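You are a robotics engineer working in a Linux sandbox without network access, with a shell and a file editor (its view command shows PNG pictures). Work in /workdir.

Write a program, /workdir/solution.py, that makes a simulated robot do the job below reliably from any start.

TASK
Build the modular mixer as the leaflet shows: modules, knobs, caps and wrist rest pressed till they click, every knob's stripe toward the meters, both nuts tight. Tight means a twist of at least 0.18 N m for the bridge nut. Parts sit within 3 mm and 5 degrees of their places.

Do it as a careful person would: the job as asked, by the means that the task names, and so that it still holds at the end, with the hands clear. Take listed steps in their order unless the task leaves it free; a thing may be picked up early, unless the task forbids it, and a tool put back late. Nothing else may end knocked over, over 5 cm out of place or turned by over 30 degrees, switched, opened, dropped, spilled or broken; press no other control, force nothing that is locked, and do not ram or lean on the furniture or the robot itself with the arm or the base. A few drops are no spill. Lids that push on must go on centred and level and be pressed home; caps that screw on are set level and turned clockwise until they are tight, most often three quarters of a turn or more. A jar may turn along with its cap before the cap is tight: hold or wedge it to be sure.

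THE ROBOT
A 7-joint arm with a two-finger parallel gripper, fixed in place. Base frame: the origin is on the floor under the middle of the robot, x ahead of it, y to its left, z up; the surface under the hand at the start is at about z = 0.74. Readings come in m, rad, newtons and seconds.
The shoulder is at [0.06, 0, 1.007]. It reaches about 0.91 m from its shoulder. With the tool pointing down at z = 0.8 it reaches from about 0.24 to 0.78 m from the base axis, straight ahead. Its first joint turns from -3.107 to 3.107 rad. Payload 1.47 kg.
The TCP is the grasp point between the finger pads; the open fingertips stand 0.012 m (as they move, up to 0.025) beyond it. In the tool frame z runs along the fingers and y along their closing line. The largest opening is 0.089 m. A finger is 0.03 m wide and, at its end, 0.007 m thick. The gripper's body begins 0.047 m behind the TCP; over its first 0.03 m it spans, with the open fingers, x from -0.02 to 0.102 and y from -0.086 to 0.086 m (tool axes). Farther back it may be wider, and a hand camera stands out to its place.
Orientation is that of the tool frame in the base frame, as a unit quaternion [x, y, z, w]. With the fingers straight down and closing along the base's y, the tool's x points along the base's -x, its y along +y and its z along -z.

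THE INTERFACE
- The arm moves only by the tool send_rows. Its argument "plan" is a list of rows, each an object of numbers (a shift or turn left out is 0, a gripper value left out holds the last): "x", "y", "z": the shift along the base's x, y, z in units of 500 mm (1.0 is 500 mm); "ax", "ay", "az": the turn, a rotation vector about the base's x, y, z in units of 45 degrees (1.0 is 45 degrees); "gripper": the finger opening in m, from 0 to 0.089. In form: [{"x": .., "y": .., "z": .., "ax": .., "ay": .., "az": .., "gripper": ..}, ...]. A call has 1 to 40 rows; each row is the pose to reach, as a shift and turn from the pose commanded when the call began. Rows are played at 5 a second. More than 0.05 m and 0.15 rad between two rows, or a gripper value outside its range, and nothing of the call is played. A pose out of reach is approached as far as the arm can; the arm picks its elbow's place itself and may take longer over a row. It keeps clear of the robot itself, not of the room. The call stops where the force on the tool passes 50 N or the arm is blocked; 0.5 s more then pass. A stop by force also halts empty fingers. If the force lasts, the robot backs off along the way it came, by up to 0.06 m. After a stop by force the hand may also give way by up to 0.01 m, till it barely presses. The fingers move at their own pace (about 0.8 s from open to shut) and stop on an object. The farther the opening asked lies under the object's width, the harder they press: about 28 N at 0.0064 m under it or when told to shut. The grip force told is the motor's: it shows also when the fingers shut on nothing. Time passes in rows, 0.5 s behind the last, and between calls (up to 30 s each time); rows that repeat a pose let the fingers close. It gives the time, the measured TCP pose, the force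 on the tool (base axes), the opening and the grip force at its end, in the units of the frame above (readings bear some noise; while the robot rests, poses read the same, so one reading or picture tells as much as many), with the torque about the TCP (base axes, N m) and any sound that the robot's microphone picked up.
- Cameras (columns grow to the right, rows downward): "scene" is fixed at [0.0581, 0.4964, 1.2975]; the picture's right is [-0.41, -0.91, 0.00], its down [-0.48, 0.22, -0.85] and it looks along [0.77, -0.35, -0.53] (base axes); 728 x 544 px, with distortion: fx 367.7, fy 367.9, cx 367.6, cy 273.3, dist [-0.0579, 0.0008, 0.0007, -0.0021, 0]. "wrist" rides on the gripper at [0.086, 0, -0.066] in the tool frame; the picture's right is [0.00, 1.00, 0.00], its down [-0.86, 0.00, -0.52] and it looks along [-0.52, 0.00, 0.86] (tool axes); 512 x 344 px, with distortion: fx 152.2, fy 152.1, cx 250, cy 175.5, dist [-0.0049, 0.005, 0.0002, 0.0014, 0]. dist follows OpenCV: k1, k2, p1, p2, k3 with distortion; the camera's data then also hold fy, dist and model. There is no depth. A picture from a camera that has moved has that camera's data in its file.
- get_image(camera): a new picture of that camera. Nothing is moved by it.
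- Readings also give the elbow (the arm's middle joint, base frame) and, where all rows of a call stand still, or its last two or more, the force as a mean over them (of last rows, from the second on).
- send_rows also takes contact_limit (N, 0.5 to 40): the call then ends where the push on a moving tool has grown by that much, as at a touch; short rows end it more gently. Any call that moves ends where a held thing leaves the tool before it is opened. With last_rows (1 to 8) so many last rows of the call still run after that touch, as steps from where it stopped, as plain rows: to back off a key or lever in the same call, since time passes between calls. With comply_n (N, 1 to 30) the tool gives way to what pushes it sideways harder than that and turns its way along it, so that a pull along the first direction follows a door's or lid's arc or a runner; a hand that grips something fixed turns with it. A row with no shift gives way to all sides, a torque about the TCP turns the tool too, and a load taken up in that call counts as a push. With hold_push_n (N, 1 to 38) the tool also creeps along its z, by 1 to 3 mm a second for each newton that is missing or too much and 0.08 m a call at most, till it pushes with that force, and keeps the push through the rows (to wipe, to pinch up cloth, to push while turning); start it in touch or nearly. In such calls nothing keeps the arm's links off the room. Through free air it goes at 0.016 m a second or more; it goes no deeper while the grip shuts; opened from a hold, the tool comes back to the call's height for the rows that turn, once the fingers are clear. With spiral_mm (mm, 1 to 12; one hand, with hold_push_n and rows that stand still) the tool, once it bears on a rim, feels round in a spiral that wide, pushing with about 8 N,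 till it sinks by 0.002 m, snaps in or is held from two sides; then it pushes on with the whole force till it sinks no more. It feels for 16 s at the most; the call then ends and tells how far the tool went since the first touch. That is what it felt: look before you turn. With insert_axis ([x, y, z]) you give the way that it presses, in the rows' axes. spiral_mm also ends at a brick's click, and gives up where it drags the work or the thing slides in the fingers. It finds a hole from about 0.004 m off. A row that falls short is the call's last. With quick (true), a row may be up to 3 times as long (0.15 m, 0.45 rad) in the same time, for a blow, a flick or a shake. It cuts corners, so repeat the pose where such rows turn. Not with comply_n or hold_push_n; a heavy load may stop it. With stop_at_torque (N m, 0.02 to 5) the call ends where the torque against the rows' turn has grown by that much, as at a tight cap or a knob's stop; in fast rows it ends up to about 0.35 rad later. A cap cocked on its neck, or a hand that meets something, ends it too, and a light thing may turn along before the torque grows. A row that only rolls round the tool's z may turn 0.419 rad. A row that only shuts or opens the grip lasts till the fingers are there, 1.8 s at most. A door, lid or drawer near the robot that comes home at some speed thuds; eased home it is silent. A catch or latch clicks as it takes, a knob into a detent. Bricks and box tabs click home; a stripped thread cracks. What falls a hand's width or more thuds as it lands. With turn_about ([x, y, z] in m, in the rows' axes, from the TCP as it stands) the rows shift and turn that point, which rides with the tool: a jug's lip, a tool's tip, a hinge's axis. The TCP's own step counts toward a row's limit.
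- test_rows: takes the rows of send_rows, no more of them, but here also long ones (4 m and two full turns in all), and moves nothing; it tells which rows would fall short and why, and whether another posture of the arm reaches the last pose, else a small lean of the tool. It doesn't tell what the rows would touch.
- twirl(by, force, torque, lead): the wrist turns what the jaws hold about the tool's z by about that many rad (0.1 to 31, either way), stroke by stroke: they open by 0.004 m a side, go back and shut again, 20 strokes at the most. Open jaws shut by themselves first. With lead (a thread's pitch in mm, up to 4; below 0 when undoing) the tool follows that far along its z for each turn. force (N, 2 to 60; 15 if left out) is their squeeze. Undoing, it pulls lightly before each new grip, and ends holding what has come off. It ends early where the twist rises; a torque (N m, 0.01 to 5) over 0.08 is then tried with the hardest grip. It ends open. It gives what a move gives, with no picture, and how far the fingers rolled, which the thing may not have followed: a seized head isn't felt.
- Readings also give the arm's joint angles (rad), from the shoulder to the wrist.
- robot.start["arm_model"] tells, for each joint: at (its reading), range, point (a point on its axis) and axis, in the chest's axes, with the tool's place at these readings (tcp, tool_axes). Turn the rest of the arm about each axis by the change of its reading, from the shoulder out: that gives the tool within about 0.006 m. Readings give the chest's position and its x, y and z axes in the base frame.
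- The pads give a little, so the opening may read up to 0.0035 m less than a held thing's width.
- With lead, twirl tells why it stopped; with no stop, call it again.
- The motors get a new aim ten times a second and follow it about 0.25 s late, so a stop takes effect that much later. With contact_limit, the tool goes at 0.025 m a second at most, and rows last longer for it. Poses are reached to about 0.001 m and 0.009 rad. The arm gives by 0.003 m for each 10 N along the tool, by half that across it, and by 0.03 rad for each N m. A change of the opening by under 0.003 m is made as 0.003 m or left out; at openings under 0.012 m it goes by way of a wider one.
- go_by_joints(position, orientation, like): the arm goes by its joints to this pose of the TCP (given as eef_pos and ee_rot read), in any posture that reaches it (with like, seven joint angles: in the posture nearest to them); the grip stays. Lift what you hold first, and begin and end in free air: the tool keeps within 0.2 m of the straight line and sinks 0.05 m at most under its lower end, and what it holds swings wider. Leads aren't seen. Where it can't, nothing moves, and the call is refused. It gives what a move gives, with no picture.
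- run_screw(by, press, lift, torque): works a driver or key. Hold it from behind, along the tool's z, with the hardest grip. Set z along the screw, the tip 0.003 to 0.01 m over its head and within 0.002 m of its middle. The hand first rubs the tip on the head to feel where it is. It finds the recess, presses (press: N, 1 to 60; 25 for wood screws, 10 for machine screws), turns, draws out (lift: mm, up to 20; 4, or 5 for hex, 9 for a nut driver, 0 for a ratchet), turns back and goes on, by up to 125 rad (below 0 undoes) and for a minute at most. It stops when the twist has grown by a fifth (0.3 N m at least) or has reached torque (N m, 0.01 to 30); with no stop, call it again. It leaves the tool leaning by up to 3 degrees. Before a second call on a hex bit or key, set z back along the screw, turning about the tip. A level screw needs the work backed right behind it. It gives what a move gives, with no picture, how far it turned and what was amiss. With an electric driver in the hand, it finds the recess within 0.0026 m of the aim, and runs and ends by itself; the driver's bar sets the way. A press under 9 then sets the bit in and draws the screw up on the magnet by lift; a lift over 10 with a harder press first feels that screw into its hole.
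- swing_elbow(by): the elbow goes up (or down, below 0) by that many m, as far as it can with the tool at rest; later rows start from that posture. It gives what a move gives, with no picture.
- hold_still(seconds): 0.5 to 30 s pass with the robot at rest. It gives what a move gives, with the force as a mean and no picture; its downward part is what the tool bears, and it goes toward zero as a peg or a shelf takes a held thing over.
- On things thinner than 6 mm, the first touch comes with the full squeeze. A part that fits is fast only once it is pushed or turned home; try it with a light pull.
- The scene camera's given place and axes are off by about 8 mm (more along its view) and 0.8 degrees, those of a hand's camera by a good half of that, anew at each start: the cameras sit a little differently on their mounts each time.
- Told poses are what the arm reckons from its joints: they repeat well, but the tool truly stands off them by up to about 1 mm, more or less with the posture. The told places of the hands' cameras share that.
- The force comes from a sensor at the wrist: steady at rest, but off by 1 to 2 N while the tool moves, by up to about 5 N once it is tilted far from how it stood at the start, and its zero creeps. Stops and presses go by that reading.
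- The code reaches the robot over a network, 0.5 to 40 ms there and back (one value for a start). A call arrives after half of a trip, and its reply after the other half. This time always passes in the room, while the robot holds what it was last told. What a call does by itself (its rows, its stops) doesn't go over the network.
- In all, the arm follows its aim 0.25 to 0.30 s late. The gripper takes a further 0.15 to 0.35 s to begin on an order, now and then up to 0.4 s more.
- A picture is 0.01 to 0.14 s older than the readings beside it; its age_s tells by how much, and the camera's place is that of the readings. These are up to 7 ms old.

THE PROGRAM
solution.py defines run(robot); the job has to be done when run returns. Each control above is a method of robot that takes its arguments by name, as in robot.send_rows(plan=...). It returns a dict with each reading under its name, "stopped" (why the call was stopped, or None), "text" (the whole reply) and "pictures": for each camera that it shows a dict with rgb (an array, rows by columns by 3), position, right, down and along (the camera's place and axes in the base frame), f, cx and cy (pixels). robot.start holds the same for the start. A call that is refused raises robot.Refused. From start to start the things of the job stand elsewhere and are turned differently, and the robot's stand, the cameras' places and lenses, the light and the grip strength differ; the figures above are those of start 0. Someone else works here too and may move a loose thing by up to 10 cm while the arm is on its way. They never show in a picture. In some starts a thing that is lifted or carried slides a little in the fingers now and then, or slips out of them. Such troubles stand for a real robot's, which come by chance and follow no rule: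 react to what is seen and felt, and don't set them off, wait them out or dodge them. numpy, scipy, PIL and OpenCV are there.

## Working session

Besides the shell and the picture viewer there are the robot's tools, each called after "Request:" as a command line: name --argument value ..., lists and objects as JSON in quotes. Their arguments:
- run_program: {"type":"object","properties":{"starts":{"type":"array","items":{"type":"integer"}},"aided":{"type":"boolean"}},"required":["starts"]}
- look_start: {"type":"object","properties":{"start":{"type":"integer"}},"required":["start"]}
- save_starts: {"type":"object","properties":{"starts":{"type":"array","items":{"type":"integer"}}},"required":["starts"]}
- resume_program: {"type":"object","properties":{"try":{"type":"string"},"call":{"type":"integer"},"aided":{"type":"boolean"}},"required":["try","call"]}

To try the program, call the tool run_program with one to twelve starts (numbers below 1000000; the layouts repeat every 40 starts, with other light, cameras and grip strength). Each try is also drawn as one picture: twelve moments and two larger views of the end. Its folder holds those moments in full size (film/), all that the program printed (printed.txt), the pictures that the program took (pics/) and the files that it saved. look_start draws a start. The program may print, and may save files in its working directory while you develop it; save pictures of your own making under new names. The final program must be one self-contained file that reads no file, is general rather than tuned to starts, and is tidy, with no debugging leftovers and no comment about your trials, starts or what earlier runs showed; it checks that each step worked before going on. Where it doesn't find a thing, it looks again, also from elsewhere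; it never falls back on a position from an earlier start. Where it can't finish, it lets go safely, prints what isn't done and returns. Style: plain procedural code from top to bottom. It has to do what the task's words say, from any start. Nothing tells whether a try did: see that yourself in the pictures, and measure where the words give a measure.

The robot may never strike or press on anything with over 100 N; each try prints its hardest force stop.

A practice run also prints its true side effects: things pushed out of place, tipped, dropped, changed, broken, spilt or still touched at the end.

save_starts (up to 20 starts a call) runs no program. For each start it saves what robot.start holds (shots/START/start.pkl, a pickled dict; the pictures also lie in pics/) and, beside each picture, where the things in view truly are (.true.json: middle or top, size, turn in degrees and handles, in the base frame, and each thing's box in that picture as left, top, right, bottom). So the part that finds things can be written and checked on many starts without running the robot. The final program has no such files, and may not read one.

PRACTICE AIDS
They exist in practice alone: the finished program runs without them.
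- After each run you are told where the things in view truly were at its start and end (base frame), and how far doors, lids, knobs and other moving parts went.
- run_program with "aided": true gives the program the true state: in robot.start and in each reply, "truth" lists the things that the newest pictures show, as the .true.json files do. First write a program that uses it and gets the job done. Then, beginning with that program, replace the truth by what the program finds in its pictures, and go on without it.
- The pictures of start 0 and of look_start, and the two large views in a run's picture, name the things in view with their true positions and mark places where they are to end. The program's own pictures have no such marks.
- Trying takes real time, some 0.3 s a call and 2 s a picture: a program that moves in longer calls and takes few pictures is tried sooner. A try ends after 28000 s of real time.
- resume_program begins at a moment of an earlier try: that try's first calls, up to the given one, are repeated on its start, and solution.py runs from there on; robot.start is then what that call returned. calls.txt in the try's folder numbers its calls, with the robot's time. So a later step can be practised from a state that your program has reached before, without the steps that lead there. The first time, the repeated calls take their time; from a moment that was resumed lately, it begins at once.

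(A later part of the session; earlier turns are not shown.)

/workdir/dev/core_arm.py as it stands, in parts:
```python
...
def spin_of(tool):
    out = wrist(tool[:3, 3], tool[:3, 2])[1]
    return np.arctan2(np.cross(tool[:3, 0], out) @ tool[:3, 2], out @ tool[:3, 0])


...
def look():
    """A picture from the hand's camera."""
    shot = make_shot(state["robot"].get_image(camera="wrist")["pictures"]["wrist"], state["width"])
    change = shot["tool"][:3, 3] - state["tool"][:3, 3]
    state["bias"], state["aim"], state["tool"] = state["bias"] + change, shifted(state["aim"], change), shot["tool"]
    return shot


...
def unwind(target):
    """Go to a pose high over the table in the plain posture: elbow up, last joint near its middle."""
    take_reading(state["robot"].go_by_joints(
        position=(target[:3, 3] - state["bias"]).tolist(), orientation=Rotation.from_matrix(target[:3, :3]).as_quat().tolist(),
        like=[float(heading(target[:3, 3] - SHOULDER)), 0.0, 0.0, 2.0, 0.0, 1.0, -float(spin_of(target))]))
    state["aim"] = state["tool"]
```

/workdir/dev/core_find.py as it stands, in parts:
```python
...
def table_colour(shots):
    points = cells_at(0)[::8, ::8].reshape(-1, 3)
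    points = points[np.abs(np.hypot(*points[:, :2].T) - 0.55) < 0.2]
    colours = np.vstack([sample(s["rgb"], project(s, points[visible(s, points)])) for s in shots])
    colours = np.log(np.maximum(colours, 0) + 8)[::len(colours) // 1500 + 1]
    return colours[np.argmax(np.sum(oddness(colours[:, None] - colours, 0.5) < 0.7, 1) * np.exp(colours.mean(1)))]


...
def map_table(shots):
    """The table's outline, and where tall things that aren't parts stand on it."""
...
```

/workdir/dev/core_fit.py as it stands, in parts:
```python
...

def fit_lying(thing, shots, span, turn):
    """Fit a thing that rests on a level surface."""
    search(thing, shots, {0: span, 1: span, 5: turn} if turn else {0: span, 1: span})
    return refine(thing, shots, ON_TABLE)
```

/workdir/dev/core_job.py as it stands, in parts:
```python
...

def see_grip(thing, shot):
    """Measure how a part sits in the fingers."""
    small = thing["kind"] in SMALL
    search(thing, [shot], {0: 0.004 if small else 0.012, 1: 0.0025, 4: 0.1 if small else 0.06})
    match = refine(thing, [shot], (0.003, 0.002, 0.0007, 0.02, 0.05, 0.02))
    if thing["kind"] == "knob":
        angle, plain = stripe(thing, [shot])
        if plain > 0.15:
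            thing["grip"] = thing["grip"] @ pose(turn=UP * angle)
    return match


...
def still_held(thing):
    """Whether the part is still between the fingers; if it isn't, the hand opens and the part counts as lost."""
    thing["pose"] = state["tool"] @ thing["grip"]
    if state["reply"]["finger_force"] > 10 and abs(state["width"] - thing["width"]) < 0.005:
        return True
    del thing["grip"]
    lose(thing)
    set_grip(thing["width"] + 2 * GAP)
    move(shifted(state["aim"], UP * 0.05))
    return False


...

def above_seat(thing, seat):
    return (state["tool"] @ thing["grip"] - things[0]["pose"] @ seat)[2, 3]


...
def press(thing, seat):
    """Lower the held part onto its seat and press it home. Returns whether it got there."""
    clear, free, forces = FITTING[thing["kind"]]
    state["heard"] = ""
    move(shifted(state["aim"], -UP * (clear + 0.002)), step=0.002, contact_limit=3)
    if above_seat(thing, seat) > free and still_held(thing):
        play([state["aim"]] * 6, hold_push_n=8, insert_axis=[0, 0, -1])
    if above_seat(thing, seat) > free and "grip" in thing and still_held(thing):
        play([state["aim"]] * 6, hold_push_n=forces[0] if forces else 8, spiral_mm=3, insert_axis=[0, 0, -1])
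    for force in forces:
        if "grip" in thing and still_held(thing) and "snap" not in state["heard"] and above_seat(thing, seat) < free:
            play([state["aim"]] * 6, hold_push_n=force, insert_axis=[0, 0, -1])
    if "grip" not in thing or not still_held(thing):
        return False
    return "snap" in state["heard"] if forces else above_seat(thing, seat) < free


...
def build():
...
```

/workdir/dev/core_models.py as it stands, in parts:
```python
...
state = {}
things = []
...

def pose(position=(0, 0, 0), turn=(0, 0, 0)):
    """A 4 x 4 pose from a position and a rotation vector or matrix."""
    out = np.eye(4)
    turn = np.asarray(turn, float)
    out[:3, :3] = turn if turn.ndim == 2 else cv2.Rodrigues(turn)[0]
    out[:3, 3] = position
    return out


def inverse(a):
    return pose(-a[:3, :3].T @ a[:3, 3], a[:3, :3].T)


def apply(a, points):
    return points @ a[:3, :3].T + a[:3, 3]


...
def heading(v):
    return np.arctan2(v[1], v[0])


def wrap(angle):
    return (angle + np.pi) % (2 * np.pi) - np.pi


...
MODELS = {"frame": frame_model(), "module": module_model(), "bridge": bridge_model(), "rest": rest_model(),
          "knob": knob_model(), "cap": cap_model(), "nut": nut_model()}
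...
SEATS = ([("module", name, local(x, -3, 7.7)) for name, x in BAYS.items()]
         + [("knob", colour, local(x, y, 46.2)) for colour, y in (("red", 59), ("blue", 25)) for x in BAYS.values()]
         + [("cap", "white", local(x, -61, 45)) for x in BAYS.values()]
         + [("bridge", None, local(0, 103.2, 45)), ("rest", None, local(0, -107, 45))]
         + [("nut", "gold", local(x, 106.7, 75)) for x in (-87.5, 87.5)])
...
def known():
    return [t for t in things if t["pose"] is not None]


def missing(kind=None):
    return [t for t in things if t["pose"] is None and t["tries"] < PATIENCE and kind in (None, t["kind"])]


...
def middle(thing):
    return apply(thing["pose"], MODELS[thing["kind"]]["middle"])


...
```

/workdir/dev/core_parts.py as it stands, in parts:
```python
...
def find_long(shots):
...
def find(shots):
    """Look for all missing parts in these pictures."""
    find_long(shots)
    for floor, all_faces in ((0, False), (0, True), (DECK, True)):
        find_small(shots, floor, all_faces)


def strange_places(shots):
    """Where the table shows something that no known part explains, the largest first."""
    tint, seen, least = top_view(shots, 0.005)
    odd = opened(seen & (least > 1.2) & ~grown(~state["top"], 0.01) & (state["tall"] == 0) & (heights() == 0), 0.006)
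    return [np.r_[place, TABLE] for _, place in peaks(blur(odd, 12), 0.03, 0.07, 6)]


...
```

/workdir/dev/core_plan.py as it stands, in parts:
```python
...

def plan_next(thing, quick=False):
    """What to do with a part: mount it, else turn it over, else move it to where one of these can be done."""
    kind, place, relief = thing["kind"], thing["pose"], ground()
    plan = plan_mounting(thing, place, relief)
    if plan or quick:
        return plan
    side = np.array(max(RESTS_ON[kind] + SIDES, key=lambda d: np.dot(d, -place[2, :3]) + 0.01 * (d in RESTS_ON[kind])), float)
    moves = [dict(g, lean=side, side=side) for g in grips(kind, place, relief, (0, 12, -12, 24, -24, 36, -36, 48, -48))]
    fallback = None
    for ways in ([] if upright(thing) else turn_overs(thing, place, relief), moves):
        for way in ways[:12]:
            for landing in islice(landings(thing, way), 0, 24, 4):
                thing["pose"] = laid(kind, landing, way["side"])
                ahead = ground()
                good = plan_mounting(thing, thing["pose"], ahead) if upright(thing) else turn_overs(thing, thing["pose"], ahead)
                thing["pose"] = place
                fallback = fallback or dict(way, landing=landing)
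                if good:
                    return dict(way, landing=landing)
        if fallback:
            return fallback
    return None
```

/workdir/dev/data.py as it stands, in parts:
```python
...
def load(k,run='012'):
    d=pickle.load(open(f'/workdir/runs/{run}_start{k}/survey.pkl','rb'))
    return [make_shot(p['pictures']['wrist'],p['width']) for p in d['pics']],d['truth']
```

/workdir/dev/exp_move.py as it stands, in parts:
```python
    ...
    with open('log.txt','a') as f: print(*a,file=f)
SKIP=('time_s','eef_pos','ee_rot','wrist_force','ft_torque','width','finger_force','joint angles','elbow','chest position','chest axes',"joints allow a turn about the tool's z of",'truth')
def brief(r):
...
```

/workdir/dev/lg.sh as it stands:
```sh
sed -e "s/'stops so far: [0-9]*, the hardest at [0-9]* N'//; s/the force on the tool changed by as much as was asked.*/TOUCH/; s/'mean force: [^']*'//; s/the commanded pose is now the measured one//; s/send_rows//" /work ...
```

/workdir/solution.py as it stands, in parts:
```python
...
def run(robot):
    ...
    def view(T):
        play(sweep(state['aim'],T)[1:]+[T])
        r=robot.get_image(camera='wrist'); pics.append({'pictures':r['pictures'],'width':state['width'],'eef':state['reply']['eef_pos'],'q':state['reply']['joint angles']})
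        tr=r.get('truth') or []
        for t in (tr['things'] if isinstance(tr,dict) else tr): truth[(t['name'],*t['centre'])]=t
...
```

```bash
cd /workdir; df -h /workdir | tail -1; ls runs/010_start6/pics | head -4; cat > dev/wrap.py <<'E'


# ======================= development wrapper =======================
import pickle, time, traceback, zlib, copy
DEV = {'n': 0, 'truth': [], 'snaps': [], 'pic': 0}
def note(*a):
    with open('log.txt', 'a') as f: print(*a, file=f)
def desc(T):
    if T is None: return 'None'
    e = Rotation.from_matrix(T[:3, :3]).as_euler('ZYX', degrees=True)
    return '(%.1f %.1f %.1f|%.1f %.1f %.1f)' % (*(T[:3, 3] * 1000), *e)
def nm(t): return '%s%d.%s' % (t['kind'], [i for i, u in enumerate(things) if u is t][0] if any(u is t for u in things) else -1, t.get('colour'))
def vs_truth(t, P=None):
    P = t['pose'] if P is None else P
    if P is None: return ''
    m = apply(P, MODELS[t['kind']]['middle']); c = [u for u in DEV['truth'] if t['kind'] in u['name']]
    if not c: return ''
    u = min(c, key=lambda u: np.linalg.norm(np.array(u['centre']) - m)); d = (m - u['centre']) * 1e3
    if np.linalg.norm(d) > 30: return ''
    return 'ERR[%.1f %.1f %.1f|%.1f] tilt %s %s' % (*d, np.degrees(wrap(heading(P[:, 0]) - np.radians(u['yaw']))), u['tilt'], u['name'][:4])
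SKIP = ('time_s', 'eef_pos', 'ee_rot', 'wrist_force', 'ft_torque', 'width', 'finger_force', 'joint angles', 'elbow', 'chest position', 'chest axes', 'mean force', 'stops so far', 'truth')
class Spy:
    def __init__(s, r): s.r = r; s.start = r.start; s.Refused = r.Refused
    def __getattr__(s, name):
        def call(**kw):
            r = getattr(s.r, name)(**kw); DEV['n'] += 1
            tr = r.get('truth')
            if tr: DEV['truth'] = tr['things'] if isinstance(tr, dict) else tr
            if name == 'get_image': return r
            extra = [l[:200 if name != 'twirl' else 400].replace('the force on the tool changed by as much as was asked', 'TOUCH').replace('the commanded pose is now the measured one', '') for l in r['text'].split('\n') if l.split(':')[0] not in SKIP and l.strip() and l[0] not in ' {[}]']
            k = {a: b for a, b in kw.items() if a not in ('plan', 'insert_axis', 'position', 'orientation', 'like')}
            note('  #%d %s%s t%.0f p[%.1f %.1f %.1f] F[%.1f %.1f %.1f] Tz%.2f w%.1f g%.0f j7 %.2f' % (DEV['n'], len(kw['plan']) if 'plan' in kw else name, k or '', r['time_s'], *(np.array(r['eef_pos']) * 1e3), *r['wrist_force'], r['ft_torque'][2], r['width'] * 1e3, r['finger_force'], r['joint angles'][6]), *extra)
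            return r
        return call
def spy(name, after=None, before=None):
    f = globals()[name]
    def g(*a, **k):
        x = before(*a, **k) if before else None
        t0 = time.process_time(); r = f(*a, **k); DEV['dt'] = time.process_time() - t0
        if after: after(r, x, *a, **k)
        return r
    globals()[name] = g
def snap(r, x):
    r['n'] = DEV['n']; DEV['last'] = r
    with open('snaps.pkl', 'ab') as f:
        pickle.dump({'n': DEV['n'], 'shot': {k: v for k, v in r.items() if k != 'rgb'}, 'png': cv2.imencode('.png', np.uint8(r['rgb']))[1], 'things': copy.deepcopy(things), 'mount': state['mount'], 'table': state.get('table'), 'truth': DEV['truth']}, f)
def checkpoint(*a):
    d = {'state': {k: v for k, v in state.items() if k not in ('robot', 'reply')}, 'things': things, 'n': DEV['n']}
    open('ck%04d.z' % DEV['n'], 'wb').write(zlib.compress(pickle.dumps(d), 1))
def plan_note(r, x, t, quick=False):
    if quick: return
    if not r: note('PLAN none', nm(t)); return
    T = t['pose'] @ inverse(r['grip'])
    note('PLAN', nm(t), 'cost %.2f w%.0f' % (r['cost'], r['width'] * 1e3), 'tilt %.0f spin %.1f' % (np.degrees(np.arccos(min(1, -T[2, 2]))), spin_of(T)), 'seat ' + desc(r['seat']) if 'seat' in r else 'land %s side %s' % (desc(r['landing']), np.round(r['side'], 1)), '%.1fs' % DEV['dt'])
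def all_things(r, x, *a):
    note('FOUND %.0fs mount %s' % (DEV['dt'], desc(state['mount'])), 'missing', [nm(t) for t in missing()])
    for t, old in zip(things, x):
        if t['pose'] is not None and (old or DEV.get('all')): note('    ', nm(t), desc(t['pose']), vs_truth(t))
spy('look', snap)
spy('advance', None, lambda t: (checkpoint(), note('ADVANCE', nm(t), 'tries', t['tries'], 'call', DEV['n'])))
spy('recover', None, lambda: missing() and (checkpoint(), note('RECOVER', [nm(t) for t in missing()], 'call', DEV['n'])))
spy('plan_next', plan_note)
spy('hunt', all_things, lambda s: [t['pose'] is None or t['kind'] == 'frame' for t in things])
spy('lose', None, lambda t: (note('LOSE', nm(t), desc(t['pose']), 'call', DEV['n'], 'by', [f.name for f in traceback.extract_stack()[-7:-2] if f.name not in ('g', '<lambda>')]), DEV.setdefault('lost', []).append(t['kind'][:3] + str(DEV['n']))))
spy('fitted', lambda r, x, *a: DEV.update(merit=r['merit']))
spy('confirm', lambda r, x, t, *a: note('confirm @%d' % DEV['n'], nm(t), r, '%.2f' % DEV['merit'], desc(t['pose']), '' if not r else 'moved %.1f' % (1e3 * np.linalg.norm(middle(t) - x)), vs_truth(t)), lambda t, *a: middle(t))
spy('inspect', lambda r, x, t: r and note('inspect', nm(t), desc(t['pose']), vs_truth(t)))
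spy('see_grip', lambda r, x, t, s: note('grip @%d' % DEV['n'], nm(t), '%.2f' % r, 'change', desc(pose((t['grip'] - x)[:3, 3], (t['grip'] @ inverse(x))[:3, :3])), vs_truth(t, s['tool'] @ t['grip'])), lambda t, s: t['grip'].copy())
spy('fit_lying', lambda r, x, t, s, *a: t is things[0] and len(s) == 1 and note('frame @%d %.2f' % (DEV['n'], r), desc(inverse(x) @ t['pose']), vs_truth(t)), lambda t, *a: t['pose'].copy())
spy('above_seat', lambda r, x, *a: (DEV.get('ab') != DEV['n'] and note('      above %.1f' % (r * 1e3)), DEV.update(ab=DEV['n'])))
spy('press', lambda r, x, t, s: (note('PRESS', nm(t), r, state['heard']), r or DEV.setdefault('miss', []).append(t['kind'][:3] + str(DEV['n']))))
spy('line_up', lambda r, x, t, s: note('lined', r, '' if not r else desc(inverse(things[0]['pose'] @ s) @ state['tool'] @ t['grip'])))
for extra in DEV_EXTRA: exec(extra)
real_run, real_first = run, first_look
def first_look():
    if not RESUME: return real_first()
    d = pickle.loads(zlib.decompress(open(RESUME, 'rb').read()))
    state.update(d['state']); things[:] = d['things']; DEV['n'] = d['n']
if RESUME: unwind_real = unwind; unwind = lambda t: unwind_real(t) if 'top' in state else None
def run(robot):
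    t0 = time.time()
    try: real_run(Spy(robot))
    except Exception: note(traceback.format_exc()); print(traceback.format_exc()[-900:])
    print('calls', DEV['n'], 'lost', *DEV.get('lost', []), 'miss', *DEV.get('miss', []), 'real %.0f' % (time.time() - t0))
E
cat > dev/build.sh <<'E'
#!/bin/sh
# build.sh final | dev [resume checkpoint] [extra file]
cd /workdir/dev
cat core_models.py core_fit.py core_cal.py core_find.py core_parts.py core_arm.py core_plan.py core_job.py > core_all.py
if [ "$1" = final ]; then cp core_all.py ../solution.py; exit; fi
{ cat core_all.py; echo; if [ -n "$2" ] && [ "$2" != - ]; then echo "RESUME = '/workdir/runs/$2'"; else echo "RESUME = None"; fi
  if [ -n "$3" ]; then python3 -c "print('DEV_EXTRA = [%r]' % open('$3').read())"; else echo "DEV_EXTRA = []"; fi; cat wrap.py; } > ../solution.py
python3 -m py_compile ../solution.py; rm -rf ../__pycache__
E
sh dev/build.sh dev; python3 -m pyflakes dev/core_all.py 2>&1 | head; cat > dev/p1.py <<'E'
FILES=['core_all.py','devtools.py','data.py']
exec(open('/workdir/dev/load.py').read())
M=pickle.load(open('/workdir/dev/mounts.pkl','rb')); FR=pickle.load(open('/workdir/dev/frames.pkl','rb'))
for k in map(int,sys.argv[1:]):
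    shots,tr=load(k); state['mount']=M[k]
    things[:] = [{"kind": kind, "colour": None if kind in ("frame", "module") else colour, "pose": None, "tries": 0} for kind, colour, _ in [("frame", None, None)] + SEATS]
    things[0]['pose']=FR[k]['pose']; state['table']=table_colour(shots[:8]); map_table(shots); t0=time.time()
    find_long(shots); map_table(shots); find(shots); print(k,'missing',[t['kind'] for t in missing()],'%.0f s'%(time.time()-t0),np.round(strange_places(shots),2).tolist())
    for t in known()[1:]:
        t0=time.time(); r=plan_next(t)
        if not r: print('  ',t['kind'],desc(t['pose']),'NONE %.1f'%(time.time()-t0)); continue
        T=t['pose']@inverse(r['grip'])
        if 'seat' not in r: print('  ',t['kind'],desc(t['pose']),'cost %.2f w%.0f tilt %.0f spin %.1f'%(r['cost'],r['width']*1e3,np.degrees(np.arccos(min(1,-T[2,2]))),spin_of(T)),'land',desc(r['landing']),np.round(r['side'],1),'%.1f'%(time.time()-t0))
E
export OMP_NUM_THREADS=1; python3 dev/p1.py 0 19 > /tmp/a.txt 2>&1 & python3 dev/p1.py 35 71 > /tmp/b.txt 2>&1; wait; cat /tmp/a.txt /tmp/b.txt
```

```text
/dev/vda        252G  2.0G   80G   3% /
218_wrist.json
218_wrist.png
222_wrist.json
222_wrist.png
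python3.13: No module named pyflakes
Traceback (most recent call last):
  File "/workdir/dev/p1.py", line 8, in <module>
    find_long(shots); map_table(shots); find(shots); print(k,'missing',[t['kind'] for t in missing()],'%.0f s'%(time.time()-t0),np.round(strange_places(shots),2).tolist())
    ~~~~~~~~~^^^^^^^
  File "<string>", line 843, in find_long
  File "<string>", line 829, in colour_fits
  File "<string>", line 717, in colour_at
  File "<string>", line 324, in sample
ValueError: cannot reshape array of size 0 into shape (0,newaxis,2)
Traceback (most recent call last):
  File "/workdir/dev/p1.py", line 8, in <module>
    find_long(shots); map_table(shots); find(shots); print(k,'missing',[t['kind'] for t in missing()],'%.0f s'%(time.time()-t0),np.round(strange_places(shots),2).tolist())
    ~~~~~~~~~^^^^^^^
  File "<string>", line 843, in find_long
  File "<string>", line 829, in colour_fits
  File "<string>", line 717, in colour_at
  File "<string>", line 324, in sample
ValueError: cannot reshape array of size 0 into shape (0,newaxis,2)
```

```bash
cd /workdir && wc -l dev/*.py && cat dev/build.sh
```

```text
    15 dev/c1.py
    17 dev/c2.py
    10 dev/c3.py
    19 dev/c4.py
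  1585 dev/core_all.py
   126 dev/core_arm.py
    17 dev/core_cal.py
   128 dev/core_find.py
   224 dev/core_fit.py
   390 dev/core_job.py
   284 dev/core_models.py
   236 dev/core_parts.py
   180 dev/core_plan.py
     4 dev/data.py
    50 dev/devtools.py
    37 dev/e1.py
    23 dev/e2.py
    27 dev/e3.py
    42 dev/e4.py
    24 dev/e_common.py
    75 dev/exp_move.py
    12 dev/f1.py
    14 dev/f2.py
    18 dev/f3.py
    22 dev/f4.py
    18 dev/f5.py
    32 dev/f6.py
    18 dev/f7.py
    21 dev/f8.py
    58 dev/lib0.py
     2 dev/load.py
     5 dev/m1.py
    38 dev/m2.py
     5 dev/m3.py
     8 dev/m4.py
    10 dev/m5.py
    21 dev/m6.py
    15 dev/m7.py
    17 dev/mont.py
    13 dev/p1.py
    18 dev/s1.py
    12 dev/t1.py
    23 dev/t2.py
    18 dev/t3.py
    59 dev/vis.py
    84 dev/wrap.py
  4074 total
#!/bin/sh
# build.sh final | dev [resume checkpoint] [extra file]
cd /workdir/dev
cat core_models.py core_fit.py core_cal.py core_find.py core_parts.py core_arm.py core_plan.py core_job.py > core_all.py
if [ "$1" = final ]; then cp core_all.py ../solution.py; exit; fi
{ cat core_all.py; echo; if [ -n "$2" ] && [ "$2" != - ]; then echo "RESUME = '/workdir/runs/$2'"; else echo "RESUME = None"; fi
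  if [ -n "$3" ]; then python3 -c "print('DEV_EXTRA = [%r]' % open('$3').read())"; else echo "DEV_EXTRA = []"; fi; cat wrap.py; } > ../solution.py
python3 -m py_compile ../solution.py; rm -rf ../__pycache__
```

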